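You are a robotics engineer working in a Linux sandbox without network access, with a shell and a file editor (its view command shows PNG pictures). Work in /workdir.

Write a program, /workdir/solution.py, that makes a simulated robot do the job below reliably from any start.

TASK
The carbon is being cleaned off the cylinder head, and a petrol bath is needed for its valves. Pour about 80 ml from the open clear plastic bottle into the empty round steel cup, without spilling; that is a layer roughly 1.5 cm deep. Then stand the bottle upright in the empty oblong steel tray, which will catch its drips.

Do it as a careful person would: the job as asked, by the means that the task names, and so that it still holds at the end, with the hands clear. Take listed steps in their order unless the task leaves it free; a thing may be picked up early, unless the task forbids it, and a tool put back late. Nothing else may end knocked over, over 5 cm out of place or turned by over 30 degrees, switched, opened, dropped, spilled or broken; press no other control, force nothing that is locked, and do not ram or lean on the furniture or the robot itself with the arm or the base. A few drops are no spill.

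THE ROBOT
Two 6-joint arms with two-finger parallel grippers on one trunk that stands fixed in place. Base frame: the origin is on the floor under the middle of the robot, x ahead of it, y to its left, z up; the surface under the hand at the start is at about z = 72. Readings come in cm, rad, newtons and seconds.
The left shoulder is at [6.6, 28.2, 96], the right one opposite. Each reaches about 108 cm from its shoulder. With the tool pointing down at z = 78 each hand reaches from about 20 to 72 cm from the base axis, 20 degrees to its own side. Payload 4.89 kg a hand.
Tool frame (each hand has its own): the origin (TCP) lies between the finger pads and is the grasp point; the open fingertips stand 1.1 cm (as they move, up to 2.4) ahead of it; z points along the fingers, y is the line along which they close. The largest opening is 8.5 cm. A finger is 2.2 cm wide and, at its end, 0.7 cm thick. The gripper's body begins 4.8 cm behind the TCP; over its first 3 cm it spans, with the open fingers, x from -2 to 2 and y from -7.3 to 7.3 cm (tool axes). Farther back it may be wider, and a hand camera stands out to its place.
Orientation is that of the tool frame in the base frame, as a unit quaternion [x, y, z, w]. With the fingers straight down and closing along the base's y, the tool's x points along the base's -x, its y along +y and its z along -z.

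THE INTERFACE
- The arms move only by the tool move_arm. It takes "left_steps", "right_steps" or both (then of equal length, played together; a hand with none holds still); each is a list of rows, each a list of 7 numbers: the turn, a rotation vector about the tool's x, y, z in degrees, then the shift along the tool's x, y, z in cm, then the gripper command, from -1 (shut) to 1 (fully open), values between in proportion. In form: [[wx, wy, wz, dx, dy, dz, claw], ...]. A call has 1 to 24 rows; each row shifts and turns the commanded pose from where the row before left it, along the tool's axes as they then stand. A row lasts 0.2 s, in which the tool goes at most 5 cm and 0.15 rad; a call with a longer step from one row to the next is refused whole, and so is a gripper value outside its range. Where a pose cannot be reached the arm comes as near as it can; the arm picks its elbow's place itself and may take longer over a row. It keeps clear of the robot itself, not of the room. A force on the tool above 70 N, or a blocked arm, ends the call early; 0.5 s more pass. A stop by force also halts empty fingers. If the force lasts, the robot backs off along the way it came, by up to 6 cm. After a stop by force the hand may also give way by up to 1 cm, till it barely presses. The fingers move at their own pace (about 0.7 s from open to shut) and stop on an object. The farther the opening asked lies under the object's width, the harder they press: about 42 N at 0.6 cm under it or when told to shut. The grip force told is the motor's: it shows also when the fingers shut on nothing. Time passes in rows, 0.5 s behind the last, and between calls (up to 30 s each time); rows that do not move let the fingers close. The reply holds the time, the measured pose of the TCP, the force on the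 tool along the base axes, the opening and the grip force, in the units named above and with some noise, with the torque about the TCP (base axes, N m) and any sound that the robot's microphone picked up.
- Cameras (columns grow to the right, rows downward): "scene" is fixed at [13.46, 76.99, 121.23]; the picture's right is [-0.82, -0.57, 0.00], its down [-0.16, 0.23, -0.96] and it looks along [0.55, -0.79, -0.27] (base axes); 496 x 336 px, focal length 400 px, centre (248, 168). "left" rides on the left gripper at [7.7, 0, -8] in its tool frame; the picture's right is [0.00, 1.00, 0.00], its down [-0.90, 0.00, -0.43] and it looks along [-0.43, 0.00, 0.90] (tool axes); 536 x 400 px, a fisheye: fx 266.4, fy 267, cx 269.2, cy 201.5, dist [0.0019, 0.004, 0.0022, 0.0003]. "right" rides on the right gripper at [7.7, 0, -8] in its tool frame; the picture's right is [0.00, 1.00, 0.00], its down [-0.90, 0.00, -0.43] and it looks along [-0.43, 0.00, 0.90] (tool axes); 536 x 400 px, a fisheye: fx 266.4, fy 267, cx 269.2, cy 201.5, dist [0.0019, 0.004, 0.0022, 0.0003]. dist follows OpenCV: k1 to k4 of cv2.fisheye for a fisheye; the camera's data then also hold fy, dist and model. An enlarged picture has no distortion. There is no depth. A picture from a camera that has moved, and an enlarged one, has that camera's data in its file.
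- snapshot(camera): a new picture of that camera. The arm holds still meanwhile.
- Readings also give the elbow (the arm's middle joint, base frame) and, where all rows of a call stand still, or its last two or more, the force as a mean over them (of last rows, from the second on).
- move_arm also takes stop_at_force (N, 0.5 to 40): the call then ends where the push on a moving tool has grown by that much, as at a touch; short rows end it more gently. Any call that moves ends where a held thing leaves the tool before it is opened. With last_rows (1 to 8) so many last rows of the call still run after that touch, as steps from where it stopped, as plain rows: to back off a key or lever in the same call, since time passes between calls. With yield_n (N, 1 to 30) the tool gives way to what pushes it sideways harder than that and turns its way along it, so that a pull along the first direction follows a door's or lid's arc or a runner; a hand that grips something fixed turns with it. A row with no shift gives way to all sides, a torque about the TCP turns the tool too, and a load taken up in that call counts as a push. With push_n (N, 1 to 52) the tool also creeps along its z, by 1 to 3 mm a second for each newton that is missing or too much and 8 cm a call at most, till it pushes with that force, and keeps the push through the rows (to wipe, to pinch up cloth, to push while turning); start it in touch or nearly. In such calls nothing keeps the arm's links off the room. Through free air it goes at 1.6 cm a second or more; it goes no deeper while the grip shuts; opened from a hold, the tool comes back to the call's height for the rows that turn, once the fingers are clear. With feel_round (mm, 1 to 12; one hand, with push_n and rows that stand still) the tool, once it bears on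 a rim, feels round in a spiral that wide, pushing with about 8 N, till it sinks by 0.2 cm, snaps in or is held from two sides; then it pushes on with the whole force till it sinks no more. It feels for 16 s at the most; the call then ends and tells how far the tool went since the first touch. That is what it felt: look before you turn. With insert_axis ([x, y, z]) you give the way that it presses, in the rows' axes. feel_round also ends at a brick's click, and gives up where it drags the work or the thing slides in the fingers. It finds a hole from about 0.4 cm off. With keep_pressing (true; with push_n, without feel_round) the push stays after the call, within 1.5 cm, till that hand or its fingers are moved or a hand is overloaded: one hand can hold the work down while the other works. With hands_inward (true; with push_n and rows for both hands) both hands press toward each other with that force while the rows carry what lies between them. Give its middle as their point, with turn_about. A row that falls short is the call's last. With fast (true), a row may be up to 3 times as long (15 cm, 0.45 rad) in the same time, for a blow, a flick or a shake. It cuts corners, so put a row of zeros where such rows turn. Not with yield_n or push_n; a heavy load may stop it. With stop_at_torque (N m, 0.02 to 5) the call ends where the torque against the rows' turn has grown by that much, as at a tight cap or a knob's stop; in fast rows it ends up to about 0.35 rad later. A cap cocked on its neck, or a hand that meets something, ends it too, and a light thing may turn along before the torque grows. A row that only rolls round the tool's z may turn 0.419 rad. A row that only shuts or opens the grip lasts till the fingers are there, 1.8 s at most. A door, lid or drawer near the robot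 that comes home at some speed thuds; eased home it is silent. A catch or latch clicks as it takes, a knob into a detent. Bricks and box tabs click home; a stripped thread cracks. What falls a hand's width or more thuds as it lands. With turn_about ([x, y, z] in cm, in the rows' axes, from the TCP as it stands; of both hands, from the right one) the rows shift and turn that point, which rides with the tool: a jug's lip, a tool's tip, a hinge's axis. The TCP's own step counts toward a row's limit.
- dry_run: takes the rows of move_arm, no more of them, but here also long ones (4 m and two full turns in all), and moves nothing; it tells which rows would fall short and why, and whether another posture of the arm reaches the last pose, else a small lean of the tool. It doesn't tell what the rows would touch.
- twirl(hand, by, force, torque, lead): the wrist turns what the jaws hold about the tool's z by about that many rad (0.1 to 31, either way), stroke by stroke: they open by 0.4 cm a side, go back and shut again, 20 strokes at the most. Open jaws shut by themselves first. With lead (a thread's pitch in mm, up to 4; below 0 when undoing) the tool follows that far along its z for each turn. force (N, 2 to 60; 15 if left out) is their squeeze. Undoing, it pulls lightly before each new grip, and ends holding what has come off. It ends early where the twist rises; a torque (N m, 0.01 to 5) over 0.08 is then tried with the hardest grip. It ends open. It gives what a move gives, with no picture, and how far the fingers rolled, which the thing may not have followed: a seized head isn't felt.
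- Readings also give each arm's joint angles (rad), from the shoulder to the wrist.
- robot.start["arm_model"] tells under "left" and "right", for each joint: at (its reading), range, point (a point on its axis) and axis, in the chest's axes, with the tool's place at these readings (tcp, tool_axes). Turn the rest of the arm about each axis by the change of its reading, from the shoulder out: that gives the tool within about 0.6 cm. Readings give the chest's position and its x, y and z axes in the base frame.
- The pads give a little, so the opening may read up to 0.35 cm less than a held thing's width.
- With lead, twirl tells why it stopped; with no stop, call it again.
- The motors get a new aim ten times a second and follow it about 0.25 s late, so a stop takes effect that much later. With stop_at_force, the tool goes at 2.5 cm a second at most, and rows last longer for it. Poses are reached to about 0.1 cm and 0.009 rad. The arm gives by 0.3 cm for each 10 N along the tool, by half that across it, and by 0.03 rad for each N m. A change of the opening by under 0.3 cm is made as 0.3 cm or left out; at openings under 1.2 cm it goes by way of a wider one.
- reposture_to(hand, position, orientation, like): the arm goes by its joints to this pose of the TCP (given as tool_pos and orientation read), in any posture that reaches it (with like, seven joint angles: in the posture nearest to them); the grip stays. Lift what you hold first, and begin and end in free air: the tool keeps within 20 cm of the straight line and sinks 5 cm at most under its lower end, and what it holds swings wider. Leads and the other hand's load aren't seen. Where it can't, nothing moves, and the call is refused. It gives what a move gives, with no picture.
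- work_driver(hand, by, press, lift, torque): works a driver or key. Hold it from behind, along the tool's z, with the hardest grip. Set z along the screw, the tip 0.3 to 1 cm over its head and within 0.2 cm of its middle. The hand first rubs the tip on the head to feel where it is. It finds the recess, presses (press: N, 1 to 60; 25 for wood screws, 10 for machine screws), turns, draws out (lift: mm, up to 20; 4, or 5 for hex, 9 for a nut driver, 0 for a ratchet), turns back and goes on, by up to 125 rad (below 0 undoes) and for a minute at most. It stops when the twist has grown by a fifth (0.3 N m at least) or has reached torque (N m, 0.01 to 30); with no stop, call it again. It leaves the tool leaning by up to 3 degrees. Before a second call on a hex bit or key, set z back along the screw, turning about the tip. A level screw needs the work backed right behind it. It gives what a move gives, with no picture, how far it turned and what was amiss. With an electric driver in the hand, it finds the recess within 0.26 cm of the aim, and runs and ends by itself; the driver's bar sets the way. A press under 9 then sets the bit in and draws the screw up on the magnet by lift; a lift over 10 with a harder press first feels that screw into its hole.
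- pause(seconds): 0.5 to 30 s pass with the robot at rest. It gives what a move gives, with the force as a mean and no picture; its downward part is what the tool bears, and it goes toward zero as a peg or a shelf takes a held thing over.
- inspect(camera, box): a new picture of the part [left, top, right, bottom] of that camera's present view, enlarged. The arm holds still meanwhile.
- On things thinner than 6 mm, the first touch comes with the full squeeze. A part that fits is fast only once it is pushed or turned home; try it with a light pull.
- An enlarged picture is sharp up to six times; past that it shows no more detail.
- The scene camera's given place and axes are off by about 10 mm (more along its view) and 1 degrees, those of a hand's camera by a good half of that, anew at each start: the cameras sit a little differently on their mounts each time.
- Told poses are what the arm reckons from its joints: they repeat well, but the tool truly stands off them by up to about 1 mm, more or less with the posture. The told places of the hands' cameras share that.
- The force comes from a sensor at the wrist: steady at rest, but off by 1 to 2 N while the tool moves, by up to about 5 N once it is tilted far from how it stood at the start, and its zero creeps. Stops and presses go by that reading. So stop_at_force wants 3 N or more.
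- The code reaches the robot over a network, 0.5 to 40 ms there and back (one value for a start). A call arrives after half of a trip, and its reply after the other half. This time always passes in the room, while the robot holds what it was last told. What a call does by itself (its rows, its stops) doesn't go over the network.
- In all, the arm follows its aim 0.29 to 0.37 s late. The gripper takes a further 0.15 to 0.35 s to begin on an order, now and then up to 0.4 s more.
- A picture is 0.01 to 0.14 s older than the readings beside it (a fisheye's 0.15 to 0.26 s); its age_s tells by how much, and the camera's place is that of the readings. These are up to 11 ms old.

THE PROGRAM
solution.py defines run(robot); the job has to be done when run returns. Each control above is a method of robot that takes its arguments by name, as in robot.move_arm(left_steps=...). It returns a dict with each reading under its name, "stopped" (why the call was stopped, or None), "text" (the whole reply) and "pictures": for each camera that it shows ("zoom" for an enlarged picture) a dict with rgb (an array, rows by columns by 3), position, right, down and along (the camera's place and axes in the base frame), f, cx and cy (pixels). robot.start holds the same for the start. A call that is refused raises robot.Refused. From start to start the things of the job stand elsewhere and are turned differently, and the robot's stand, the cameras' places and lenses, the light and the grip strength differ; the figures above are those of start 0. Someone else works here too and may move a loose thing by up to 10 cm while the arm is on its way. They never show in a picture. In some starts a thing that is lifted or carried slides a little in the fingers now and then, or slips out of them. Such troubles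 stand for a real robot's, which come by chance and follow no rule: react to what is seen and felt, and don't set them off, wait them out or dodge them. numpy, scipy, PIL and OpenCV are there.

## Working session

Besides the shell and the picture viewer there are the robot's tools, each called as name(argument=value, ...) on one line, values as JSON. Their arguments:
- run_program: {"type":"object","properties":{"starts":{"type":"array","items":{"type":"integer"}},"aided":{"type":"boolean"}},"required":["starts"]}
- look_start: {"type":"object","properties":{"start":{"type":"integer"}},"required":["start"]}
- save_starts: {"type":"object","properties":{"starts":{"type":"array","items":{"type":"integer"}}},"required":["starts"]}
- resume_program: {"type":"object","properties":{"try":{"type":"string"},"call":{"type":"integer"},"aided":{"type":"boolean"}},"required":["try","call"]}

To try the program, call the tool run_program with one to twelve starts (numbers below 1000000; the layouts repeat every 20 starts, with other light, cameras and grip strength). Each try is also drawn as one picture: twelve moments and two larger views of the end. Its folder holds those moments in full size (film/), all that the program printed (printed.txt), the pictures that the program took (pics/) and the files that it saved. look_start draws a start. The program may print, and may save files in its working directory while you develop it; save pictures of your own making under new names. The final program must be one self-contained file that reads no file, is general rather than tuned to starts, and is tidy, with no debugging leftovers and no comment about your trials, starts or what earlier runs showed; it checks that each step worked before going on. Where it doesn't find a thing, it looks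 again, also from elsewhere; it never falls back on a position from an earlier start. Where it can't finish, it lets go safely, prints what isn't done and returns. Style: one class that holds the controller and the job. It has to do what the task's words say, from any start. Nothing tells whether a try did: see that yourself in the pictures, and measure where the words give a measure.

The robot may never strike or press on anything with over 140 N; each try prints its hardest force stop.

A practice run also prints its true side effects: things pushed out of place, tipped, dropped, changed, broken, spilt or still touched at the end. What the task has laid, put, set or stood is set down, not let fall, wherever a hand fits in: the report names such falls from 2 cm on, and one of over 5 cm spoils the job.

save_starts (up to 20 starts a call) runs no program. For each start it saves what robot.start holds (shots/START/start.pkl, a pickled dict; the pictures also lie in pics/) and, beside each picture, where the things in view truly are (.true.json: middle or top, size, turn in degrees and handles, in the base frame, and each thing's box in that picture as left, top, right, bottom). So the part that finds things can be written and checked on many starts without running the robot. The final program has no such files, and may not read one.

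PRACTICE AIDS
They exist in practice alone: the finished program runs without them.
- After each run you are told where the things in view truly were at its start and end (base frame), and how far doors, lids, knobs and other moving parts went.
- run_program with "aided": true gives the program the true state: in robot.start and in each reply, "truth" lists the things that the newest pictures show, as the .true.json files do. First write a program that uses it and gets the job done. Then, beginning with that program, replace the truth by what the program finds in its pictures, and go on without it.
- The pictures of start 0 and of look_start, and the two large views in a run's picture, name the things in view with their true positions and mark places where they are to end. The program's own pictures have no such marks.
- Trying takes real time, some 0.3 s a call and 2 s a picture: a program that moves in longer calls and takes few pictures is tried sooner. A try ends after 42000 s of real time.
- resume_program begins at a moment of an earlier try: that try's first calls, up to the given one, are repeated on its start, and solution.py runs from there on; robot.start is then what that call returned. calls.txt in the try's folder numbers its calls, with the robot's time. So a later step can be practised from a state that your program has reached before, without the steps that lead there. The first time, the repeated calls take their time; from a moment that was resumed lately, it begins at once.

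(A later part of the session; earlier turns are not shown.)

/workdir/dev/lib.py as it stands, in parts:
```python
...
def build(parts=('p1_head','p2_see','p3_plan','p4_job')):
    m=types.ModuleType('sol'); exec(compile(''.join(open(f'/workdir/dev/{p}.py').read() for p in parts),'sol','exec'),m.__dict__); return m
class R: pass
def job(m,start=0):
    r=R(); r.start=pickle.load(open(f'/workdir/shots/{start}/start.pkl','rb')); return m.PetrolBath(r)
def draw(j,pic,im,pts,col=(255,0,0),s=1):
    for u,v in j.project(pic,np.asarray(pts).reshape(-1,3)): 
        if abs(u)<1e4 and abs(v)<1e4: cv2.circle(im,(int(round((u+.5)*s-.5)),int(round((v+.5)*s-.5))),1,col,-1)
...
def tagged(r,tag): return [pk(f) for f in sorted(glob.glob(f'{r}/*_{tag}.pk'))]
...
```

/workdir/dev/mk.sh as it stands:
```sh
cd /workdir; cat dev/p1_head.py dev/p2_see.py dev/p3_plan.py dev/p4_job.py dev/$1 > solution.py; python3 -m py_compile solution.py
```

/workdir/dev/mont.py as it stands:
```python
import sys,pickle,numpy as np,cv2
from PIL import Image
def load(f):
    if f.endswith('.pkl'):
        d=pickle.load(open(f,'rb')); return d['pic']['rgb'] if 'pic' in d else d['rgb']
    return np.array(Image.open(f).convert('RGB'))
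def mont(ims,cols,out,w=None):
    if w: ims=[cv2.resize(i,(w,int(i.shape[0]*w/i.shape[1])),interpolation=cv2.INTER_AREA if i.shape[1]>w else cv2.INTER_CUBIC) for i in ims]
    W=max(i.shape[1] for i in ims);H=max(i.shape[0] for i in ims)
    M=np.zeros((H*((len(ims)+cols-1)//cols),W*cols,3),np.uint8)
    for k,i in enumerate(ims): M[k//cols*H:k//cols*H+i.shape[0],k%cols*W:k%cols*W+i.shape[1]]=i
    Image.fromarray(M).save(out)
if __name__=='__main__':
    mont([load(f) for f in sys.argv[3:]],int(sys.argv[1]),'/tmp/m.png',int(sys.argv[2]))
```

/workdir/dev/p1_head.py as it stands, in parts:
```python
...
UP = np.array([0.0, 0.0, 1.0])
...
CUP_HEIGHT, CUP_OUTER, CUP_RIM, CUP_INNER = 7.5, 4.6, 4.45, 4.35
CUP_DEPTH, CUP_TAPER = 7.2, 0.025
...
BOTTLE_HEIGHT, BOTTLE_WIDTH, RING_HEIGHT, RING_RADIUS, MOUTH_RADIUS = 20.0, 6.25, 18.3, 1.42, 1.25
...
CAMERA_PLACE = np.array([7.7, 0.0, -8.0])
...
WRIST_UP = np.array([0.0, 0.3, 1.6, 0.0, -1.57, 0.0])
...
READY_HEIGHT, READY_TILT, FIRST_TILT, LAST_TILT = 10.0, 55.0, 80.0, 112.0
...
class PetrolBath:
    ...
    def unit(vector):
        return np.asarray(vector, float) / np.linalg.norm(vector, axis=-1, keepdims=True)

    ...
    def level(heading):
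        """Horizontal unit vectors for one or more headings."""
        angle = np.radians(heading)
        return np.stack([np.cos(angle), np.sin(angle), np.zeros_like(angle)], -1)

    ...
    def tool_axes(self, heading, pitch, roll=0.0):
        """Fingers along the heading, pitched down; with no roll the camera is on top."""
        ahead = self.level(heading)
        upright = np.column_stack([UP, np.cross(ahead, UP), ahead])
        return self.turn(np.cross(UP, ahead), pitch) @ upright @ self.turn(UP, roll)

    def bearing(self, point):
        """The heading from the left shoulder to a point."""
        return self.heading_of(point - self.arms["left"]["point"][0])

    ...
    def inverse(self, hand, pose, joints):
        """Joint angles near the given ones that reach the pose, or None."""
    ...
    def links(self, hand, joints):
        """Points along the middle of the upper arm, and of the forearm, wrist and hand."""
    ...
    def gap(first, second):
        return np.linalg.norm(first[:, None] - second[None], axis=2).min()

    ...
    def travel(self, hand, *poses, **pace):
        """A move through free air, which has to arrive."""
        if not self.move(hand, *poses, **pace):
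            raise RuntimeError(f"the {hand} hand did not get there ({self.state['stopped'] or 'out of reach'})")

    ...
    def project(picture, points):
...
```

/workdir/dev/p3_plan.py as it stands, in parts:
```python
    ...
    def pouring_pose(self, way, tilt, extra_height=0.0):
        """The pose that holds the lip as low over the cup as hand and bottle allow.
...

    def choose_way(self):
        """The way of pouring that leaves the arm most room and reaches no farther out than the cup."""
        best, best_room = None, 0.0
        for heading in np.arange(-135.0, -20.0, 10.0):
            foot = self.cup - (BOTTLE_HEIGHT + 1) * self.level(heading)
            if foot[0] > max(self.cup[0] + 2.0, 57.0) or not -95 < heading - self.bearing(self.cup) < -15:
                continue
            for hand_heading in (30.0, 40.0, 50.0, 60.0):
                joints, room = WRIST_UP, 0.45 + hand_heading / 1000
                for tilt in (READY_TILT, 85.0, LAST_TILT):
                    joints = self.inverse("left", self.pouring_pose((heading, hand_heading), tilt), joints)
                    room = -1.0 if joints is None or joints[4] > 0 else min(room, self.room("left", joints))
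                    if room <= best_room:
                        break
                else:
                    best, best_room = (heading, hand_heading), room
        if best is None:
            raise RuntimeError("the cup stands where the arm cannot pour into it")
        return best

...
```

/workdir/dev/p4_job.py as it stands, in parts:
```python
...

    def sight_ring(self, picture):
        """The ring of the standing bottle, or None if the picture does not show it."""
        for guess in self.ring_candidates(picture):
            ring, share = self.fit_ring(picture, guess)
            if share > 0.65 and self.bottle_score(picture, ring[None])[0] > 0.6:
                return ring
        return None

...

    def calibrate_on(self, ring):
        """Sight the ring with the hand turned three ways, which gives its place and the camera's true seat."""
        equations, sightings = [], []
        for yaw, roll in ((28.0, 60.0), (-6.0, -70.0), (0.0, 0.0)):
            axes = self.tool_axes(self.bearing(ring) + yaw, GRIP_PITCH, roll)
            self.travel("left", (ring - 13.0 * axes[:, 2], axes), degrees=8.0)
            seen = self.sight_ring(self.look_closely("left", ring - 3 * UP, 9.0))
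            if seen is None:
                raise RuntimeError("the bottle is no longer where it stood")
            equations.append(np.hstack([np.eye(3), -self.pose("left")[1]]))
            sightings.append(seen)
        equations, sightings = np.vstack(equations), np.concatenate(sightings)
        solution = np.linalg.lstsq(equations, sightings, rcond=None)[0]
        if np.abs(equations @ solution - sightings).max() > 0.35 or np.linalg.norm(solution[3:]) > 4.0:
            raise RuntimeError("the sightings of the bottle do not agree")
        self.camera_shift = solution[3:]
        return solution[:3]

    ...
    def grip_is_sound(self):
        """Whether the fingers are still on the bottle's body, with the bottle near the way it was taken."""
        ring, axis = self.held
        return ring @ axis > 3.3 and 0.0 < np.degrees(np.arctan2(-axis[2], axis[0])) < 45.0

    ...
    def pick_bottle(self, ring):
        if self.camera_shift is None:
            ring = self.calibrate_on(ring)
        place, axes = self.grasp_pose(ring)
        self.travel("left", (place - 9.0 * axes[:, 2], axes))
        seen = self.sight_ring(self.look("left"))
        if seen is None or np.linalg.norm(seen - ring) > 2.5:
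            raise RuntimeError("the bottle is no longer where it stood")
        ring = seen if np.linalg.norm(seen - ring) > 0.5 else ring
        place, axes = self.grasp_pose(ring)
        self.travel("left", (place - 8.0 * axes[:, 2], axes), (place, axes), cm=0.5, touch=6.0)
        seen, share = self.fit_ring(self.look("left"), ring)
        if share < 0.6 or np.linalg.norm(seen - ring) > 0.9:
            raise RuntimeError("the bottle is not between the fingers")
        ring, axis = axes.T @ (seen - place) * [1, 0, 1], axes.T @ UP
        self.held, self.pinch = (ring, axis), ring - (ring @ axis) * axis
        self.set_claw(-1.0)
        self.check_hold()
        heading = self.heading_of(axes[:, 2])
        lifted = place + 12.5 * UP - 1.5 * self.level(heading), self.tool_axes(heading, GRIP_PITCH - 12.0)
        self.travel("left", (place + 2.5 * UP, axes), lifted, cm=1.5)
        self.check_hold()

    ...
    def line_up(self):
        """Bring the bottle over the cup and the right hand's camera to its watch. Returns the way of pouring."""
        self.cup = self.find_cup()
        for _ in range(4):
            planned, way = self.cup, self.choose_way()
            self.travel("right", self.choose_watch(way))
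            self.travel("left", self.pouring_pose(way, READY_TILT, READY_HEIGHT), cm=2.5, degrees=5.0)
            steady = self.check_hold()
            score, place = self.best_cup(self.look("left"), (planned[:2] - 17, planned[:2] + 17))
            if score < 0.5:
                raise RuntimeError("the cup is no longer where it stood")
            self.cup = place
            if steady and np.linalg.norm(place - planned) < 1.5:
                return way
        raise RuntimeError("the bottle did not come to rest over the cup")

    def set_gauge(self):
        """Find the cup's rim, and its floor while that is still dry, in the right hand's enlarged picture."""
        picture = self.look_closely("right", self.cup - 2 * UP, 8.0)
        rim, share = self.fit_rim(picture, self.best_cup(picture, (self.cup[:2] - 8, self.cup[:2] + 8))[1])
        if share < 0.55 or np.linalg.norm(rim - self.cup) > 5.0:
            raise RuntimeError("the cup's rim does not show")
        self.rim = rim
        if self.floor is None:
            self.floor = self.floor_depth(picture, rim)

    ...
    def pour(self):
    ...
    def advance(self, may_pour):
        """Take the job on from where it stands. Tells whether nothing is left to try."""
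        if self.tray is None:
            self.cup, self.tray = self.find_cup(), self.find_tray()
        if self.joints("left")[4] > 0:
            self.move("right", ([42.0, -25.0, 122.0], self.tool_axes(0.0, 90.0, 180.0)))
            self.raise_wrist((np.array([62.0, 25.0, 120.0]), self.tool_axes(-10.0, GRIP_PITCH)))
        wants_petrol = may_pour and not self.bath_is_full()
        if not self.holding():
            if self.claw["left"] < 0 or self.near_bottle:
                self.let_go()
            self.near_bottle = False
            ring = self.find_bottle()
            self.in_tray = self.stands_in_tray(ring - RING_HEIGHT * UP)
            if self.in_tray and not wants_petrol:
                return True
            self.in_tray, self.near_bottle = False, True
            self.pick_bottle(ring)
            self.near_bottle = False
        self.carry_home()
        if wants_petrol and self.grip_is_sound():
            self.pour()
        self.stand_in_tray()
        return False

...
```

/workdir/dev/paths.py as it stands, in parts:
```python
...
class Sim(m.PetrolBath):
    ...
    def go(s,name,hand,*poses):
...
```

```bash
cd /workdir; cat dev/paths.py; cat dev/lib.py; cat dev/w_aided.py; ls runs; ls runs/008* | head -30
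```

```text
import sys,time; sys.path.insert(0,'/workdir/dev')
from lib import *
m=build(); UP=m.UP
class Sim(m.PetrolBath):
    def setup(s):
        s.q={h:s.arms[h]['at'].copy() for h in('left','right')}; s.log=[]
        s.q['left']=s.inverse('left',(np.array([62.,25,120]),s.tool_axes(-10.,20.)),m.WRIST_UP); s.aim['left']=s.forward('left',s.q['left'])[:2]
    def go(s,name,hand,*poses):
        worst=9;gap=99;low=999
        P,R=s.aim[hand]
        for row in s.rows_through(hand,poses,3,6):
            P=P+R@row[3:6]; R=R@Rotation.from_rotvec(row[:3],degrees=True).as_matrix()
            q=s.inverse(hand,(P,R),s.q[hand])
            if q is None: worst=-9; break
            s.q[hand]=q; worst=min(worst,s.room(hand,q))
            L=np.vstack(s.links('left',s.q['left'])); Rr=np.vstack(s.links('right',s.q['right'])); gap=min(gap,s.gap(L,Rr))
            if s.held is not None:
                p,a=s.forward('left',s.q['left'])[:2]; B=p+s.bottle_points()[::5]@a.T; gap=min(gap,s.gap(B,Rr)+5)
        s.aim[hand]=(np.array(poses[-1][0],float),poses[-1][1])
        if worst<0.03 or gap<12: s.log.append(f"{name}:{worst:.2f}/{gap:.0f}")
def mk():
    r=R(); r.start=pickle.load(open('/workdir/shots/0/start.pkl','rb')); s=Sim(r); s.setup(); s.go('park','right',([42.,-25,122],s.tool_axes(0.,90.,180.))); return s
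if 'b' in sys.argv[1]:
  s=mk()
  for v in ((66.0, 15.0, 124.0, 0.0, 25.0),(50.0, 15.0, 118.0, -50.0, 35.0), (48.0, 30.0, 118.0, 0.0, 45.0)): s.go(str(v),'left',(np.array(v[:3]),s.tool_axes(*v[3:])))
  print('views',s.log)
  for ring in ([96.6,11.1],[96.6,21.1],[91.6,11.1],[91.6,21.1],[98,12],[85,0],[75,20]):
    s=mk(); ring=np.array([*ring,109.3])
    for yaw,roll in((28.,60.),(-6.,-70.),(0.,0.)):
        a=s.tool_axes(s.bearing(ring)+yaw,20.,roll); s.go(f'cal{yaw}','left',(ring-13*a[:,2],a))
    p,a=s.grasp_pose(ring); s.go('grasp','left',(p-9*a[:,2],a),(p,a)); h=s.bearing(ring)
    s.go('lift','left',(p+2.5*UP,a),(p+12.5*UP-1.5*s.level(h),s.tool_axes(h,8.)))
    s.go('home','left',(m.CARRY_PLACE,s.tool_axes(-15.,20.))); print(ring,s.log)
if 'c' in sys.argv[1]:
 for pv in (20,32):
  for y in (38,30,20,10,0,-6):
    for x in (26,32,40,50,60,67):
        s=mk(); ax=np.array([np.cos(np.radians(pv)),0,-np.sin(np.radians(pv))]); s.held=(5.3*ax,ax); s.cup=np.array([x,y,79.5]); s.tray=(np.array([48,-21,76.2]),0.)
        s.go('home','left',(m.CARRY_PLACE,s.upright_axes(-15.)))
        try: w=s.choose_way(); s.go('watch','right',s.choose_watch(w))
        except RuntimeError as e: print(pv,x,y,e); continue
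        s.go('ready','left',s.pouring_pose(w,55,10)); s.go('pour','left',*[s.pouring_pose(w,t) for t in(65,72,80,90,100,112,80,65)],s.pouring_pose(w,55,10))
        s.go('away','right',([42.,s.tray[0][1]-28,120],s.tool_axes(0.,90.,180.))); s.go('over','left',s.standing_pose(16.)); s.go('down','left',s.standing_pose(-1.))
        if s.log: print(pv,x,y,w,s.log)
if 't' in sys.argv[1]:
  for y in (-31,-21,-11,-1):
    for x in (36,46,56):
        s=mk(); ax=np.array([.94,0,-.342]); s.held=(5.3*ax,ax); s.tray=(np.array([x,y,76.2]),0.)
        s.go('home','left',(m.CARRY_PLACE,s.upright_axes(-15.)))
        s.go('away','right',([42.,s.tray[0][1]-28,120],s.tool_axes(0.,90.,180.))); s.go('over','left',s.standing_pose(16.)); s.go('down','left',s.standing_pose(-1.))
        s.held=None; b=-11*s.aim['left'][1][:,2]; s.go('back','left',s.shifted('left',b),s.shifted('left',b+9*UP)); s.go('up','left',s.shifted('left',(112-s.aim['left'][0][2])*UP))
        print(x,y,s.log)
import sys,pickle,glob,numpy as np,cv2,importlib,types
sys.path.insert(0,'/workdir'); sys.path.insert(0,'/workdir/dev')
from mont import mont
from scipy.spatial.transform import Rotation
np.set_printoptions(precision=2,suppress=True,linewidth=160)
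def pk(f):
    d=pickle.load(open(f,'rb')); d['pic']['rgb']=cv2.imdecode(d['pic']['rgb'],1); return d
def build(parts=('p1_head','p2_see','p3_plan','p4_job')):
    m=types.ModuleType('sol'); exec(compile(''.join(open(f'/workdir/dev/{p}.py').read() for p in parts),'sol','exec'),m.__dict__); return m
class R: pass
def job(m,start=0):
    r=R(); r.start=pickle.load(open(f'/workdir/shots/{start}/start.pkl','rb')); return m.PetrolBath(r)
def draw(j,pic,im,pts,col=(255,0,0),s=1):
    for u,v in j.project(pic,np.asarray(pts).reshape(-1,3)): 
        if abs(u)<1e4 and abs(v)<1e4: cv2.circle(im,(int(round((u+.5)*s-.5)),int(round((v+.5)*s-.5))),1,col,-1)
def runs(pat='runs/00[678]_*'): return sorted(glob.glob(pat))
def tagged(r,tag): return [pk(f) for f in sorted(glob.glob(f'{r}/*_{tag}.pk'))]
def shot_truth(s):
    import json; T={}
    for f in glob.glob(f'/workdir/shots/{s}/**/*.true.json',recursive=True):
        d=json.load(open(f))
        for t in (d if isinstance(d,list) else d.get('things',d)): T[t['name']]=t
    return T
def cup_of(T): return np.array([*T['steel rinsing cup']['centre'][:2],79.5])
def ring_of(T): return np.array(T['petrol bottle']['centre'])+[0,0,8.3]
def tray_of(T): return np.array([*T['wash tray']['top'][:2],76.2])
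def true_shift(j,r):
    es=[];prev=np.zeros(3)
    for d in tagged(r,'roll'):
        c=ring_of(d['truth']); P,R=d['pose']['left']; q,_=j.fit_ring(d['pic'],c+R@prev); q,_=j.fit_ring(d['pic'],q); prev=R.T@(q-c); es.append(prev)
    return -np.mean(es,0)
def corrected(d,sh,hand='left'):
    p=dict(d['pic']); p['position']=p['position']+d['pose'][hand][1]@sh; return p


import pickle
class Aided(PetrolBath):
    tag='';n=0;T=None;P=None
    def look(self,hand,box=None):
        r=self.robot.snapshot(camera=hand) if box is None else self.robot.inspect(camera=hand,box=box)
        pic=dict(r['pictures'][hand if box is None else 'zoom'])
        self.T=self.T or {t['name']:t for t in self.robot.start['truth']}
        for t in r['truth']:
            o=self.T.get(t['name']); k='centre' if 'centre' in t else 'top'
            if o and 'bottle' not in t['name'] and np.linalg.norm(np.array(o[k])-t[k])>.8 or o and t['name']=='petrol bottle' and self.held is None and np.linalg.norm(np.array(o[k])-t[k])>.8:
                self.ev.append(f"MOVED {t['name']} {o[k]}->{t[k]} before t={self.state['clock']} {self.tag}")
            self.T[t['name']]=t
        self.n+=1
        d=dict(pic); d['rgb']=cv2.imencode('.png',pic['rgb'])[1]
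        pickle.dump(dict(pic=d,hand=hand,tag=self.tag,truth=dict(self.T),pose={h:self.pose(h) for h in('left','right')},clock=self.state['clock']),open(f'{self.n:03d}_{self.tag or "x"}.pk','wb'))
        self.tag=''
        return pic
    def find_cup(self,hand):
        self.tag='cup';self.look(hand); return np.array([*self.T['steel rinsing cup']['centre'][:2],79.5])
    def find_tray(self,hand):
        self.tag='tray';self.look(hand); t=self.T['wash tray']; return np.array([*t['top'][:2],76.2]),t['yaw']+90
    def ring(self): return np.array(self.T['petrol bottle']['centre'])+8.3*UP
    def find_bottle(self):
        self.tag='far';self.look('left'); self.tag='farz';self.look_closely('left',self.ring()-4*UP,9); return self.ring()
    def locate_bottle(self,ring):
        h=self.heading_of(ring - self.arms["left"]["point"][0])
        for roll in(-70,70,0):
            axes=self.tool_axes(h,GRIP_PITCH,roll)
            self.travel('left',(ring-11*axes[:,2],axes),degrees=8); self.tag='roll'; self.look_closely('left',ring-UP,5)
        return self.ring()
    def bottle_stays(self,ring):
        self.tag='stay';self.look('left')
    def check_hold(self):
        ax=np.array([np.cos(np.radians(20)),0,-np.sin(np.radians(20))]); self.held=(5.5*ax,ax)
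        self.tag='hold';self.look('left'); p,R=self.pose('left'); c=R.T@(np.array(self.T['petrol bottle']['centre'])-p)
        self.hs.append(f"{c[0]:.1f},{c[2]:.1f}"+(f",w{self.state['left_grip_width']:.1f},{self.state['left_gripper_force']:.0f}" if not self.hs else ''))
    def level_check(self):
        self.travel('left',([55.,25.,116.],self.tool_axes(-10.,GRIP_PITCH)),cm=2.5,degrees=4)
        self.travel('right',([52.,-10.,108.],self.tool_axes(90.,50.,180.)))
        self.wait(2.);self.wait(3.); self.ev.append(f"F{self.state['left_contact_force']}")
        self.tag='level';self.look_closely('right',np.array([55.,25.,112.]),13)
        self.travel('right',([42.0, -25.0, 122.0], self.tool_axes(45.0, 90.0, 180.0)))
    def pour(self):
        if CAL: self.level_check()
        super().pour()
        if CAL:
            self.travel('right',([42.0, -25.0, 122.0], self.tool_axes(45.0, 90.0, 180.0)))
            self.level_check()
CAL=False
def run(robot):
    j=Aided(robot);j.ev=[];j.hs=[]
    import io,contextlib
    buf=io.StringIO()
    with contextlib.redirect_stdout(buf):
        try: j.do_job()
        except RuntimeError as e: j.ev.append(f'FAIL {e} {j.state["clock"]} {j.state["text"][-300:] if "reach" in str(e) else ""}')
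    open('log.txt','w').write(buf.getvalue())
    print(j.ev); print(' '.join(j.hs)); print('depth',j.depth)
002_start0
003_start0
004_start0
004_start6
005_start0
005_start6
006_start14
006_start3
007_start20
007_start21
007_start22
007_start24
007_start25
007_start27
008_start25
008_start27
008_start28
008_start29
008_start30
008_start31
008_start32
008_start33
008_start35
008_start36
008_start37
008_start38
runs/008_start25:
001_cup.pk
002_tray.pk
003_far.pk
004_farz.pk
005_roll.pk
006_roll.pk
007_roll.pk
008_stay.pk
009_stay.pk
010_hold.pk
011_hold.pk
012_hold.pk
013_cup.pk
014_hold.pk
015_hold.pk
016_x.pk
017_x.pk
018_x.pk
019_x.pk
020_x.pk
021_x.pk
022_x.pk
023_x.pk
024_x.pk
025_x.pk
026_x.pk
027_x.pk
028_x.pk
029_x.pk
```

```bash
cd /workdir; python3 - <<'E'
import re
p=open('dev/p3_plan.py').read()
a=p.index('    def choose_way(self):'); 
new='''    def pouring_ways(self):
        """The ways of pouring that reach no farther out than the cup; first those that leave the arm most room."""
        ways = []
        for heading, hand_heading in product(np.arange(-135.0, -20.0, 10.0), (30.0, 40.0, 50.0, 60.0)):
            foot = self.cup - (BOTTLE_HEIGHT + 1) * self.level(heading)
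            if foot[0] > max(self.cup[0] + 2.0, 57.0) or not -95 < heading - self.bearing(self.cup) < -15:
                continue
            joints, room = WRIST_UP, 0.45 + hand_heading / 1000
            for tilt in (READY_TILT, 85.0, LAST_TILT):
                joints = self.inverse("left", self.pouring_pose((heading, hand_heading), tilt), joints)
                room = -1.0 if joints is None or joints[4] > 0 else min(room, self.room("left", joints))
                if room <= 0.0:
                    break
            else:
                ways.append((room, (heading, hand_heading)))
        return [way for _, way in sorted(ways, reverse=True)]

    def choose_watch(self, way):
        """A pose of the right hand that sees the cup's far wall down to its floor, clear of the left arm, or None."""
        joints, left_arm = WRIST_UP, []
        for tilt, extra_height in ((READY_TILT, READY_HEIGHT), (READY_TILT, 0.0), (85.0, 0.0), (LAST_TILT, 0.0)):
            joints = self.inverse("left", self.pouring_pose(way, tilt, extra_height), joints)
            if joints is None:
                return None
            left_arm += self.links("left", joints)
        left_arm = np.vstack(left_arm)
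        best, best_room = None, 0.0
        for heading in np.arange(60.0, 151.0, 10.0):
            target = self.cup + CUP_INNER * self.level(heading) - CUP_DEPTH * UP
            camera = target - 34.0 * self.level(heading) + 42.5 * UP
            axes = self.tool_axes(heading, 72.0, 180.0)
            pose = camera - axes @ CAMERA_PLACE, axes
            joints = self.inverse("right", pose, self.arms["right"]["at"])
            if joints is None or pose[0][0] > max(self.cup[0] + 6.0, 62.0):
                continue
            room = min(self.room("right", joints),
                       (self.gap(np.vstack(self.links("right", joints)), left_arm) - 12.5) / 15,
                       (self.gap(np.linspace(camera, target, 50), left_arm) - 3.0) / 10)
            if room > best_room:
                best, best_room = pose, room
        return best

    def plan_pour(self):
        """A way of pouring, and the pose from which the right hand watches it."""
        for way in self.pouring_ways():
            watch = self.choose_watch(way)
            if watch is not None:
                return way, watch
        raise RuntimeError("the cup stands where the arms cannot pour into it")
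'''
open('dev/p3_plan.py','w').write(p[:a]+new)
p=open('dev/p4_job.py').read()
p=p.replace('''            planned, way = self.cup, self.choose_way()
            self.travel("right", self.choose_watch(way))
''','''            planned, (way, watch) = self.cup, self.plan_pour()
            self.travel("right", watch)
''')
p=p.replace('''        self.held, self.pinch = (ring, axis), ring - (ring @ axis) * axis
''','''        self.held, self.pinch = (ring, axis), ring - (ring @ axis) * axis
        self.pours_with_grip = 0
''')
p=p.replace('''        if wants_petrol and self.grip_is_sound():
            self.pour()
''','''        if wants_petrol and self.grip_is_sound() and self.pours_with_grip < 2:
            self.pours_with_grip += 1
            self.pour()
''')
open('dev/p4_job.py','w').write(p)
p=open('dev/p1_head.py').read()
p=p.replace('''        self.near_bottle = False
''','''        self.pours_with_grip = 0    # after two that fail, the bottle is stood in the tray and taken anew
        self.near_bottle = False
''')
open('dev/p1_head.py','w').write(p)
p=open('dev/paths.py').read()
p=p.replace("try: w=s.choose_way(); s.go('watch','right',s.choose_watch(w))","try: w,wt=s.plan_pour(); s.go('watch','right',wt)")
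open('dev/paths.py','w').write(p)
E
time python3 dev/paths.py c
```

```text
20 26 38 the cup stands where the arms cannot pour into it
20 32 38 (np.float64(-35.0), 60.0) ['watch:0.06/7', 'ready:0.19/6', 'pour:0.02/14']
20 40 38 (np.float64(-95.0), 30.0) ['watch:0.51/11', 'ready:0.23/11']
20 26 30 the cup stands where the arms cannot pour into it
20 26 20 the cup stands where the arms cannot pour into it
20 26 0 (np.float64(-105.0), 30.0) ['pour:0.00/17']
20 26 -6 (np.float64(-105.0), 30.0) ['pour:0.00/16']
32 26 38 the cup stands where the arms cannot pour into it
32 32 38 (np.float64(-45.0), 60.0) ['watch:0.06/7', 'ready:0.23/6']
32 40 38 (np.float64(-95.0), 30.0) ['watch:0.51/11', 'ready:0.29/11']
32 26 30 the cup stands where the arms cannot pour into it
32 26 10 (np.float64(-95.0), 40.0) ['pour:0.01/19']
32 26 0 the cup stands where the arms cannot pour into it
32 26 -6 the cup stands where the arms cannot pour into it
32 60 -6 the cup stands where the arms cannot pour into it
32 67 -6 the cup stands where the arms cannot pour into it
real	0m18.748s
user	0m18.713s
sys	0m0.087s
```

```bash
cd /workdir; cat > dev/w_dbg.py <<'E'


import pickle, sys, traceback
class Dbg(PetrolBath):
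    n=0
    def note(self,*a):
        with open('log.txt','a') as f: print(f"{self.state['clock']:6.1f}",*[np.round(x,2) if isinstance(x,(float,np.ndarray,np.floating)) else x for x in a],file=f)
    def look(self,hand,box=None):
        pic=super().look(hand,box)
        fr=sys._getframe(1)
        if fr.f_code.co_name=='look_closely': fr=fr.f_back
        tag=fr.f_code.co_name; self.n+=1
        d=dict(pic); d['rgb']=cv2.imencode('.png',pic['rgb'])[1]
        pickle.dump(dict(pic=d,hand=hand,tag=tag,pose={h:self.pose(h) for h in('left','right')},clock=self.state['clock'],held=self.held,pinch=self.pinch,rim=self.rim,floor=self.floor,cup=self.cup,tray=self.tray,width=self.state['left_grip_width']),open(f'{self.n:03d}_{tag}.pk','wb'))
        return pic
    def move(self,hand,*p,**k):
        ok=super().move(hand,*p,**k)
        if not ok: self.note('  stop',hand,sys._getframe(1).f_code.co_name,self.state['stopped'],self.pose(hand)[0],self.state[hand+'_contact_force'],self.state['text'][:200] if not self.state['stopped'] else '')
        return ok
    def fit_ring(self,pic,guess,*a):
        r=super().fit_ring(pic,guess,*a)
        if sys._getframe(1).f_code.co_name!='sight_ring': self.note('   ring',self.n,r[1],self.pose('left')[1].T@(r[0]-self.pose('left')[0]))
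        return r
    def fit_rim(self,pic,guess,*a):
        r=super().fit_rim(pic,guess,*a); self.share=r[1]; self.rimd=np.linalg.norm(np.cross(r[0]-guess,pic['along'])); return r
    def pouring_pose(self,way,tilt,e=0.0):
        self.tilt=tilt; return super().pouring_pose(way,tilt,e)
    def read_gauge(self):
        try: d=super().read_gauge(); return d
        finally: self.note('gauge',self.n,float(self.tilt),locals().get('d'),self.share,self.rimd)
def wrap(name):
    f=getattr(PetrolBath,name)
    def g(self,*a,**k):
        try: r=f(self,*a,**k)
        except Exception as e:
            self.note(name,'FAILED',repr(e)); raise
        self.note(name,self.n,*(r if isinstance(r,tuple) and name!='plan_pour' else (r[0],) if name=='plan_pour' else (r,)),*({'calibrate_on':[self.camera_shift],'set_gauge':[self.rim,self.floor,self.share if hasattr(self,'share') else 0],'check_hold':[self.state['left_grip_width']]}.get(name,[])))
        return r
    setattr(Dbg,name,g)
for nm in 'find_cup find_tray sight_ring find_bottle calibrate_on check_hold pick_bottle let_go plan_pour line_up set_gauge tip pour stand_in_tray held_foot'.split(): wrap(nm)
def run(robot):
    Dbg(robot).run()
E
sh dev/mk.sh w_dbg.py
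```

```text
(no output)
```

run_program(starts=[40,41,42])

```text
start 40: the program ran to its end; ended at 152 s after 107 calls; force stops 0; side effects: none; picture: runs/009_start40/film.png
truly, at the start (base frame, cm): petrol bottle middle [96.6, 21.1, 101.0], turned -90.0 degrees; steel rinsing cup middle [65.2, 29.7, 75.8], turned -21.0 degrees; wash tray top [51.0, -11.0, 72.3], turned -89.0 degrees; cylinder head middle [85.0, 18.3, 96.0], turned -90.0 degrees; T-handle scraper middle [83.2, 4.9, 91.4], turned 177.0 degrees
truly, at the end (base frame, cm): petrol bottle middle [96.6, 21.1, 101.0], turned -90.0 degrees; steel rinsing cup middle [65.2, 29.7, 75.8], turned -21.0 degrees; wash tray top [51.0, -11.0, 72.3], turned -89.0 degrees; cylinder head middle [85.0, 18.3, 96.0], turned -90.0 degrees; T-handle scraper middle [83.2, 4.9, 91.4], turned 177.0 degrees; cream-handled pick middle [83.5, 2.3, 91.3], turned -6.0 degrees; paste tin lid middle [97.1, 2.8, 96.9], turned -90.0 degrees
Trouble: the sightings of the bottle do not agree.
Trouble: the sightings of the bottle do not agree.
Trouble: the sightings of the bottle do not agree.
Trouble: the sightings of the bottle do not agree.
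Trouble: the sightings of the bottle do not agree.
Trouble: the sightings of the bottle do not agree.
Trouble: the bottle is no longer where it stood.
Trouble: the bottle is no longer where it stood.
Trouble: the sightings of the bottle do not agree.
Trouble: the sightings of the bottle do not agree.
The cup holds about 0 ml, 0.00 cm deep.
Not done: the petrol bath is not poured in full.
Not done: the bottle does not stand in the tray.

start 41: the program ran to its end; ended at 119 s after 137 calls; force stops 0; side effects: none; picture: runs/009_start41/film.png
truly, at the start (base frame, cm): petrol bottle middle [91.6, 16.1, 101.0], turned -90.0 degrees; steel rinsing cup middle [50.6, 14.3, 75.8], turned -109.0 degrees; wash tray top [46.0, -16.0, 72.3], turned -89.0 degrees
truly, at the end (base frame, cm): petrol bottle middle [45.4, -16.0, 82.4], turned -120.0 degrees; steel rinsing cup middle [50.6, 14.3, 75.8], turned -109.0 degrees; wash tray top [46.0, -16.0, 72.3], turned -89.0 degrees; steel wash tray middle [46.0, -16.0, 74.1], turned -90.0 degrees; T-handle scraper middle [78.2, -0.1, 91.4], turned 177.0 degrees; cream-handled pick middle [78.5, -2.7, 91.3], turned -6.0 degrees
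Trouble: the sightings of the bottle do not agree.
The cup holds about 76 ml, 1.38 cm deep.
The bottle stands in the tray.

start 42: the program ran to its end; ended at 106 s after 138 calls; force stops 0; side effects: none; picture: runs/009_start42/film.png
truly, at the start (base frame, cm): petrol bottle middle [91.6, 11.1, 101.0], turned -90.0 degrees; steel rinsing cup middle [59.8, 10.8, 75.8], turned -51.0 degrees; wash tray top [46.0, -21.0, 72.3], turned -88.0 degrees; T-handle scraper middle [78.2, -5.1, 91.4], turned 177.0 degrees; cylinder head middle [80.0, 8.3, 96.0], turned -90.0 degrees; cream-handled pick middle [78.5, -7.7, 91.3], turned -6.0 degrees; narrow oily rag middle [76.7, -25.4, 90.1], its own corners [[69.1, -26.5, 88.7], [76.2, -33.1, 89.6], [83.7, -24.7, 92.1], [76.3, -18.1, 91.6]], 76% lying open; small rag middle [74.8, -35.3, 89.8], its own corners [[68.7, -32.3, 89.1], [70.9, -39.7, 87.7], [80.9, -38.4, 90.9], [79.0, -30.5, 90.1]], 79% lying open; scooter wheel middle [73.5, 61.2, 92.7], turned to 0.0 degrees (shut 0.0, open 360.0); steel wash tray middle [46.0, -21.0, 74.1], turned -90.0 degrees; large oily rag middle [88.0, -28.9, 93.0], its own corners [[80.7, -38.1, 89.7], [91.8, -39.9, 89.6], [100.3, -18.8, 92.7], [78.6, -23.8, 90.6]], 29% lying open; paste tin lid middle [92.1, -7.2, 96.9], turned -90.0 degrees; bottle cap middle [45.0, 23.0, 72.8], turned -90.0 degrees; large intake valve middle [40.9, 33.0, 72.8], turned -90.0 degrees
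truly, at the end (base frame, cm): petrol bottle middle [45.9, -19.2, 82.4], turned -122.0 degrees; steel rinsing cup middle [59.8, 10.8, 75.8], turned -51.0 degrees; wash tray top [46.0, -21.0, 72.3], turned -89.0 degrees; T-handle scraper middle [78.2, -5.1, 91.4], turned 177.0 degrees; steel wash tray middle [46.0, -21.0, 74.1], turned -90.0 degrees; cream-handled pick middle [78.5, -7.7, 91.3], turned -6.0 degrees; narrow oily rag middle [76.7, -25.4, 90.1], its own corners [[69.1, -26.5, 88.7], [76.2, -33.1, 89.6], [83.7, -24.7, 92.1], [76.3, -18.1, 91.6]], 76% lying open
truly, parts that move: scooter wheel turns from 0 (shut) to 360 (open) degrees: 0 at the start, 0 to 0 on the way, 0 at the end
The cup holds about 78 ml, 1.41 cm deep.
The bottle stands in the tray.
```

```bash
cd /workdir; head -40 runs/009_start40/log.txt; echo; cat runs/009_start41/log.txt
```

```text
   0.0 find_cup 1 [65.6 29.6 79.5]
   0.0 find_tray 2 [ 51.  -11.5  76.2] 0.0
   7.2 sight_ring 4 [ 96.31  20.97 109.45]
   7.2 find_bottle 4 [ 96.31  20.97 109.45]
   9.8 sight_ring 5 [ 95.66  20.49 109.87]
  14.2 sight_ring 6 [ 96.58  21.32 109.31]
  17.1 sight_ring 7 [ 96.42  21.19 109.38]
  17.1 calibrate_on FAILED RuntimeError('the sightings of the bottle do not agree')
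  17.1 pick_bottle FAILED RuntimeError('the sightings of the bottle do not agree')
  22.2 let_go 7 None
  22.2 sight_ring 9 [ 96.26  21.04 109.71]
  22.2 find_bottle 9 [ 96.26  21.04 109.71]
  25.0 sight_ring 10 [ 95.83  20.56 109.73]
  29.3 sight_ring 11 [ 96.4   21.35 109.33]
  32.2 sight_ring 12 [ 96.44  21.18 109.38]
  32.2 calibrate_on FAILED RuntimeError('the sightings of the bottle do not agree')
  32.2 pick_bottle FAILED RuntimeError('the sightings of the bottle do not agree')
  37.3 let_go 12 None
  37.3 sight_ring 14 [ 96.24  21.05 109.81]
  37.3 find_bottle 14 [ 96.24  21.05 109.81]
  40.1 sight_ring 15 [ 95.91  20.74 109.7 ]
  44.4 sight_ring 16 [ 96.52  21.32 109.25]
  47.3 sight_ring 17 [ 96.41  21.2  109.37]
  47.3 calibrate_on FAILED RuntimeError('the sightings of the bottle do not agree')
  47.3 pick_bottle FAILED RuntimeError('the sightings of the bottle do not agree')
  52.4 let_go 17 None
  52.4 sight_ring 19 [ 96.32  21.07 109.71]
  52.4 find_bottle 19 [ 96.32  21.07 109.71]
  55.1 sight_ring 20 [ 95.89  20.67 109.7 ]
  59.4 sight_ring 21 [ 96.53  21.31 109.17]
  62.4 sight_ring 22 [ 96.45  21.19 109.32]
  62.4 calibrate_on FAILED RuntimeError('the sightings of the bottle do not agree')
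  62.4 pick_bottle FAILED RuntimeError('the sightings of the bottle do not agree')
  67.5 let_go 22 None
  67.5 sight_ring 24 [ 96.31  21.09 109.71]
  67.5 find_bottle 24 [ 96.31  21.09 109.71]
  70.4 sight_ring 25 [ 95.87  20.69 109.75]
  74.7 sight_ring 26 [ 96.51  21.29 109.23]
  77.7 sight_ring 27 [ 96.38  21.19 109.35]
  77.7 calibrate_on FAILED RuntimeError('the sightings of the bottle do not agree')

   0.0 find_cup 1 [50.4 14.6 79.5]
   0.0 find_tray 2 [ 45.9 -15.7  76.2] 0.0
   6.2 sight_ring 4 [ 92.33  15.66 108.98]
   6.2 find_bottle 4 [ 92.33  15.66 108.98]
   9.1 sight_ring 5 [ 91.61  15.6  109.37]
  13.5 sight_ring 6 [ 92.57  15.93 109.25]
  16.4 sight_ring 7 [ 92.3   15.67 109.13]
  16.4 calibrate_on FAILED RuntimeError('the sightings of the bottle do not agree')
  16.4 pick_bottle FAILED RuntimeError('the sightings of the bottle do not agree')
  21.6 let_go 7 None
  21.6 sight_ring 9 None
  21.6 sight_ring 10 None
  21.6 sight_ring 11 None
  23.4 sight_ring 13 [ 92.41  15.65 108.9 ]
  23.4 find_bottle 13 [ 92.41  15.65 108.9 ]
  26.2 sight_ring 14 [ 92.07  15.86 109.11]
  30.5 sight_ring 15 [ 92.51  15.86 109.35]
  33.5 sight_ring 16 [ 92.28  15.62 109.28]
  33.5 calibrate_on 16 [ 91.77  16.   109.33] [-0.17 -0.2  -0.52]
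  34.6 sight_ring 17 [ 91.97  15.93 109.21]
  39.6    ring 18 0.93 [ 5.25  0.06 -1.63]
  41.8    ring 19 0.97 [ 5.26  0.08 -1.62]
  41.8 check_hold 19 True 5.51
  44.6    ring 20 1.0 [ 5.24  0.06 -1.69]
  44.6 check_hold 20 True 5.51
  44.6 pick_bottle 20 None
  48.5    ring 21 0.97 [ 5.24  0.04 -1.64]
  48.5 check_hold 21 True 5.51
  48.5 find_cup 22 [50.4 14.6 79.5]
  48.5 plan_pour 22 (np.float64(-105.0), 60.0)
  56.9    ring 23 0.65 [ 5.32  0.05 -1.66]
  56.9 check_hold 23 True 5.51
  56.9 line_up 24 -105.0 60.0
  56.9 set_gauge 25 None [50.23 14.02 79.7 ] 7.2 0.9
  60.7    ring 26 0.79 [ 5.26  0.06 -1.6 ]
  60.7 check_hold 26 True 5.51
  62.7 gauge 27 80.0 0.0 0.89 0.03
  62.7    ring 28 0.86 [ 5.22  0.06 -1.55]
  62.7 check_hold 28 True 5.51
  63.6 gauge 29 83.0 0.0 0.86 0.04
  63.6    ring 30 0.9 [ 5.17  0.05 -1.51]
  63.6 check_hold 30 True 5.51
  64.5 gauge 31 86.0 0.0 0.86 0.04
  64.5    ring 32 0.97 [ 5.13  0.07 -1.42]
  64.5 check_hold 32 True 5.51
  65.3 gauge 33 89.0 0.0 0.85 0.03
  65.3    ring 34 0.99 [ 5.14  0.08 -1.45]
  65.3 check_hold 34 True 5.51
  66.2 gauge 35 90.0 0.0 0.83 0.04
  66.2    ring 36 0.88 [ 5.15  0.07 -1.43]
  66.2 check_hold 36 True 5.51
  67.1 gauge 37 91.0 0.0 0.83 0.04
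  67.1    ring 38 0.83 [ 5.18  0.04 -1.46]
  67.1 check_hold 38 True 5.51
  68.0 gauge 39 92.0 0.0 0.82 0.04
  68.0    ring 40 0.83 [ 5.18  0.07 -1.47]
  68.0 check_hold 40 True 5.51
  68.8 gauge 41 93.0 0.19 0.85 0.03
  68.8    ring 42 0.82 [ 5.18  0.06 -1.49]
  68.8 check_hold 42 True 5.51
  69.8 gauge 43 93.7 0.21 0.89 0.03
  69.8    ring 44 0.83 [ 5.18  0.04 -1.46]
  69.8 check_hold 44 True 5.51
  70.6 gauge 45 94.05 0.34 0.86 0.04
  70.6    ring 46 0.86 [ 5.21  0.01 -1.49]
  70.6 check_hold 46 True 5.51
  71.5 gauge 47 94.05 0.41 0.94 0.03
  71.5    ring 48 0.92 [ 5.16  0.02 -1.41]
  71.5 check_hold 48 True 5.51
  72.4 gauge 49 94.05 0.51 0.94 0.03
  72.4    ring 50 0.9 [ 5.18  0.02 -1.44]
  72.4 check_hold 50 True 5.51
  73.3 gauge 51 94.05 0.62 0.94 0.04
  73.3    ring 52 0.93 [ 5.16  0.02 -1.41]
  73.3 check_hold 52 True 5.51
  74.2 gauge 53 94.05 0.75 0.96 0.04
  74.2    ring 54 0.85 [ 5.19  0.02 -1.46]
  74.2 check_hold 54 True 5.51
  75.0 gauge 55 94.05 0.75 0.99 0.03
  75.0    ring 56 0.93 [ 5.14  0.02 -1.37]
  75.0 check_hold 56 True 5.51
  75.9 gauge 57 94.05 0.66 0.93 0.04
  75.9    ring 58 0.92 [ 5.15  0.02 -1.41]
  75.9 check_hold 58 True 5.51
  76.8 gauge 59 94.05 0.77 0.94 0.02
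  76.8    ring 60 0.9 [ 5.16  0.02 -1.42]
  76.8 check_hold 60 True 5.51
  77.7 gauge 61 94.4 0.81 0.99 0.03
  77.7    ring 62 0.88 [ 5.15  0.08 -1.41]
  77.7 check_hold 62 True 5.51
  78.5 gauge 63 95.1 0.82 0.94 0.02
  78.5    ring 64 0.89 [ 5.19  0.05 -1.49]
  78.5 check_hold 64 True 5.51
  79.4 gauge 65 95.8 0.96 0.93 0.04
  79.4    ring 66 0.86 [ 5.18  0.06 -1.51]
  79.4 check_hold 66 True 5.51
  80.3 gauge 67 96.5 1.07 0.93 0.02
  80.3    ring 68 0.92 [ 5.2   0.08 -1.46]
  80.3 check_hold 68 True 5.51
  81.2 gauge 69 96.5 1.14 0.94 0.02
  81.2    ring 70 0.85 [ 5.21  0.08 -1.46]
  81.2 check_hold 70 True 5.51
  82.1 gauge 71 96.5 1.28 0.93 0.03
  82.1    ring 72 0.9 [ 5.19  0.08 -1.44]
  82.1 check_hold 72 True 5.51
  83.0 gauge 73 96.5 1.33 0.92 0.03
  83.0 tip 73 96.5
  87.8 gauge 74 80.0 1.38 0.99 0.03
  90.8 pour 74 None
  95.5    ring 75 0.68 [ 5.35  0.08 -1.77]
  95.5 check_hold 75 True 5.51
  95.5 find_tray 76 [ 45.6 -16.3  76.2] 0.0
 100.6    ring 77 0.69 [ 5.25  0.03 -1.58]
 100.6 check_hold 77 True 5.51
 100.6 find_tray 78 [ 45.6 -16.   76.2] 0.0
 104.4    ring 79 0.76 [ 5.31  0.04 -1.64]
 104.4 check_hold 79 True 5.51
 110.1   stop left stand_in_tray stopped in row 12 (left hand): the force on the tool changed by as much as was asked; the commanded pose now lies on the row's line, as far along as the tool got [ 45.42 -15.92  85.35] [3.3, 0.2, -2.0] 
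 110.1 held_foot 79 [ 45.44 -16.06  72.36]
 110.1    ring 80 0.93 [ 5.22  0.03 -1.57]
 110.1 check_hold 80 True 5.51
 110.1 find_tray 81 [ 46.5 -16.3  76.2] 0.0
 110.1 held_foot 81 [ 45.44 -16.06  72.36]
 117.0 let_go 81 None
 117.0 stand_in_tray 81 None
 117.0 sight_ring 83 [ 45.56 -16.16  90.63]
 117.0 find_bottle 83 [ 45.56 -16.16  90.63]
```

View /workdir/runs/009_start41/film.png

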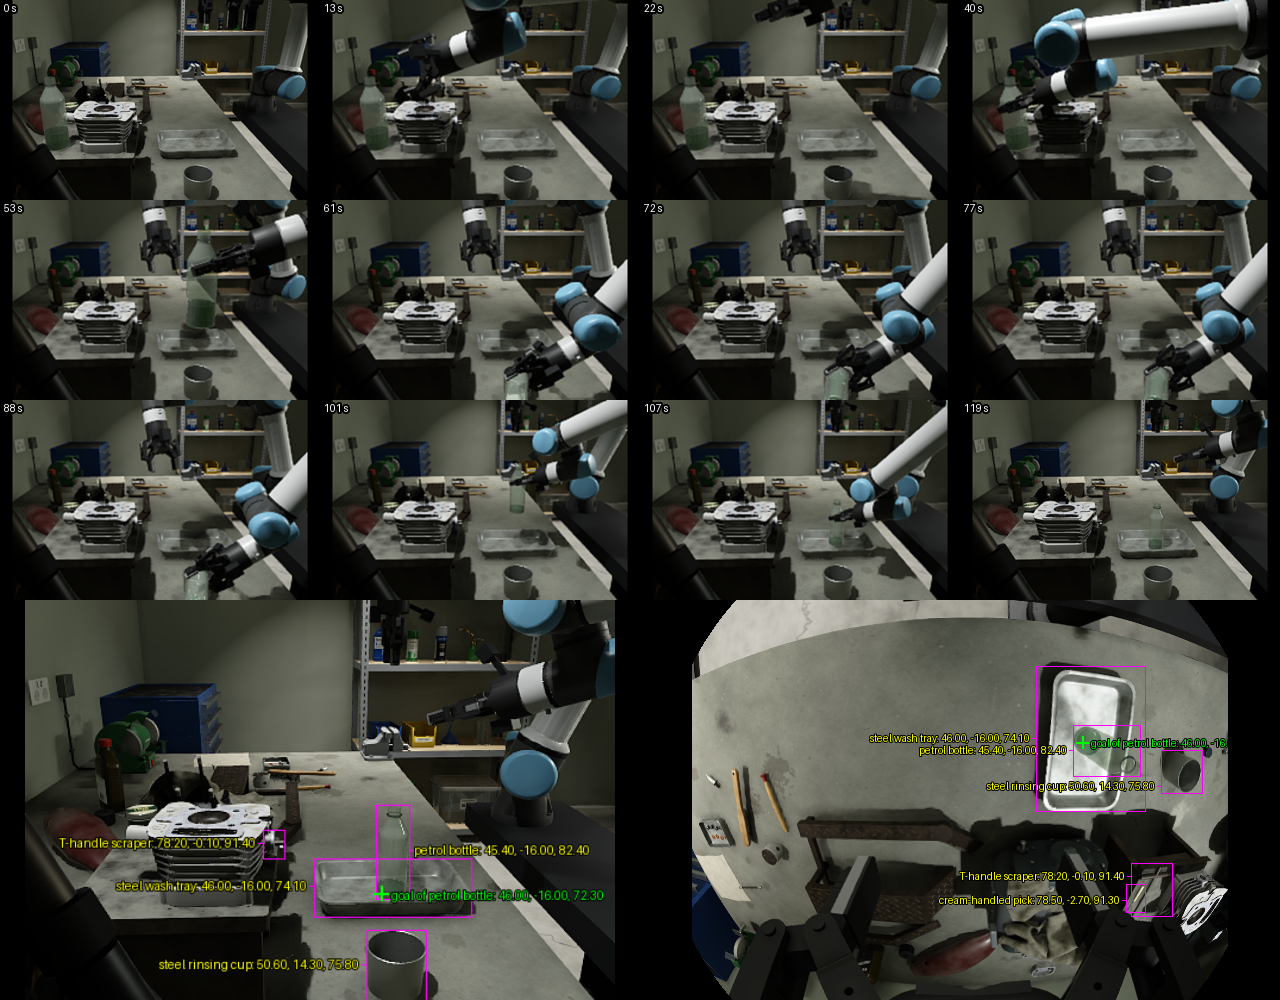

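```bash
cd /workdir; cat > dev/e5.py <<'E'
import sys; sys.path.insert(0,'/workdir/dev')
from lib import *
m=build(); j=job(m)
ims=[]
for r,true in(('runs/009_start40',[96.6,21.1,109.3]),('runs/009_start41',[91.6,16.1,109.3]),('runs/009_start42',[91.6,11.1,109.3])):
    for d in tagged(r,'calibrate_on')[:3]:
        p=d['pic']; ring=j.sight_ring(p); P,R=d['pose']['left']
        r2,sh=j.fit_ring(p,ring); r3,sh3=j.fit_ring(p,r2)
        e=ring-true; ray=j.unit(ring-p['position'])
        print(r,ring,r2,r3,round(sh,2),'tool err',R.T@e,'along',round(e@ray,2),'dist',np.linalg.norm(ring-p['position']).round(1),p['rgb'].shape,round(p['f']))
        im=p['rgb'].copy(); u,v=j.project(p,ring).astype(int); draw(j,p,im,ring+1.42*j.level(np.arange(0,360,15.)))
        ims.append(im)
mont(ims,3,'/tmp/m.png',420)
E
python3 dev/e5.py
```

```text
runs/009_start40 [ 95.66  20.49 109.87] [ 95.67  20.5  109.85] [ 95.65  20.49 109.87] 0.85 tool err [ 0.38  0.03 -1.19] along -1.25 dist 21.5 (536, 536, 3) 633
runs/009_start40 [ 96.58  21.32 109.31] [ 96.59  21.31 109.31] [ 96.57  21.33 109.32] 0.96 tool err [ 0.18 -0.09 -0.09] along -0.15 dist 22.5 (536, 536, 3) 620
runs/009_start40 [ 96.42  21.19 109.38] [ 96.41  21.19 109.39] [ 96.4   21.2  109.39] 0.99 tool err [ 0.01 -0.05 -0.22] along -0.21 dist 22.4 (536, 536, 3) 662
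runs/009_start41 [ 91.61  15.6  109.37] [ 91.6   15.59 109.38] [ 91.6   15.59 109.39] 0.74 tool err [ 0.45  0.21 -0.11] along -0.26 dist 21.5 (536, 536, 3) 624
runs/009_start41 [ 92.57  15.93 109.25] [ 92.57  15.93 109.25] [ 92.58  15.92 109.24] 0.9 tool err [0.3  0.19 0.92] along 0.77 dist 22.3 (536, 536, 3) 623
runs/009_start41 [ 92.3   15.67 109.13] [ 92.28  15.67 109.16] [ 92.3   15.67 109.13] 1.0 tool err [0.12 0.21 0.81] along 0.72 dist 22.2 (536, 536, 3) 660
runs/009_start42 [ 92.43  11.02 109.18] [ 92.43  11.02 109.18] [ 92.43  11.02 109.18] 0.97 tool err [ 0.26 -0.04  0.8 ] along 0.66 dist 22.2 (536, 536, 3) 624
runs/009_start42 [ 92.37  11.04 109.05] [ 92.38  11.04 109.05] [ 92.37  11.05 109.06] 0.97 tool err [ 0.27 -0.08  0.76] along 0.62 dist 22.4 (536, 536, 3) 620
runs/009_start42 [ 92.11  10.97 109.46] [ 92.12  10.97 109.45] [ 92.12  10.96 109.45] 0.94 tool err [ 0.33 -0.04  0.44] along 0.3 dist 22.0 (536, 536, 3) 662
```

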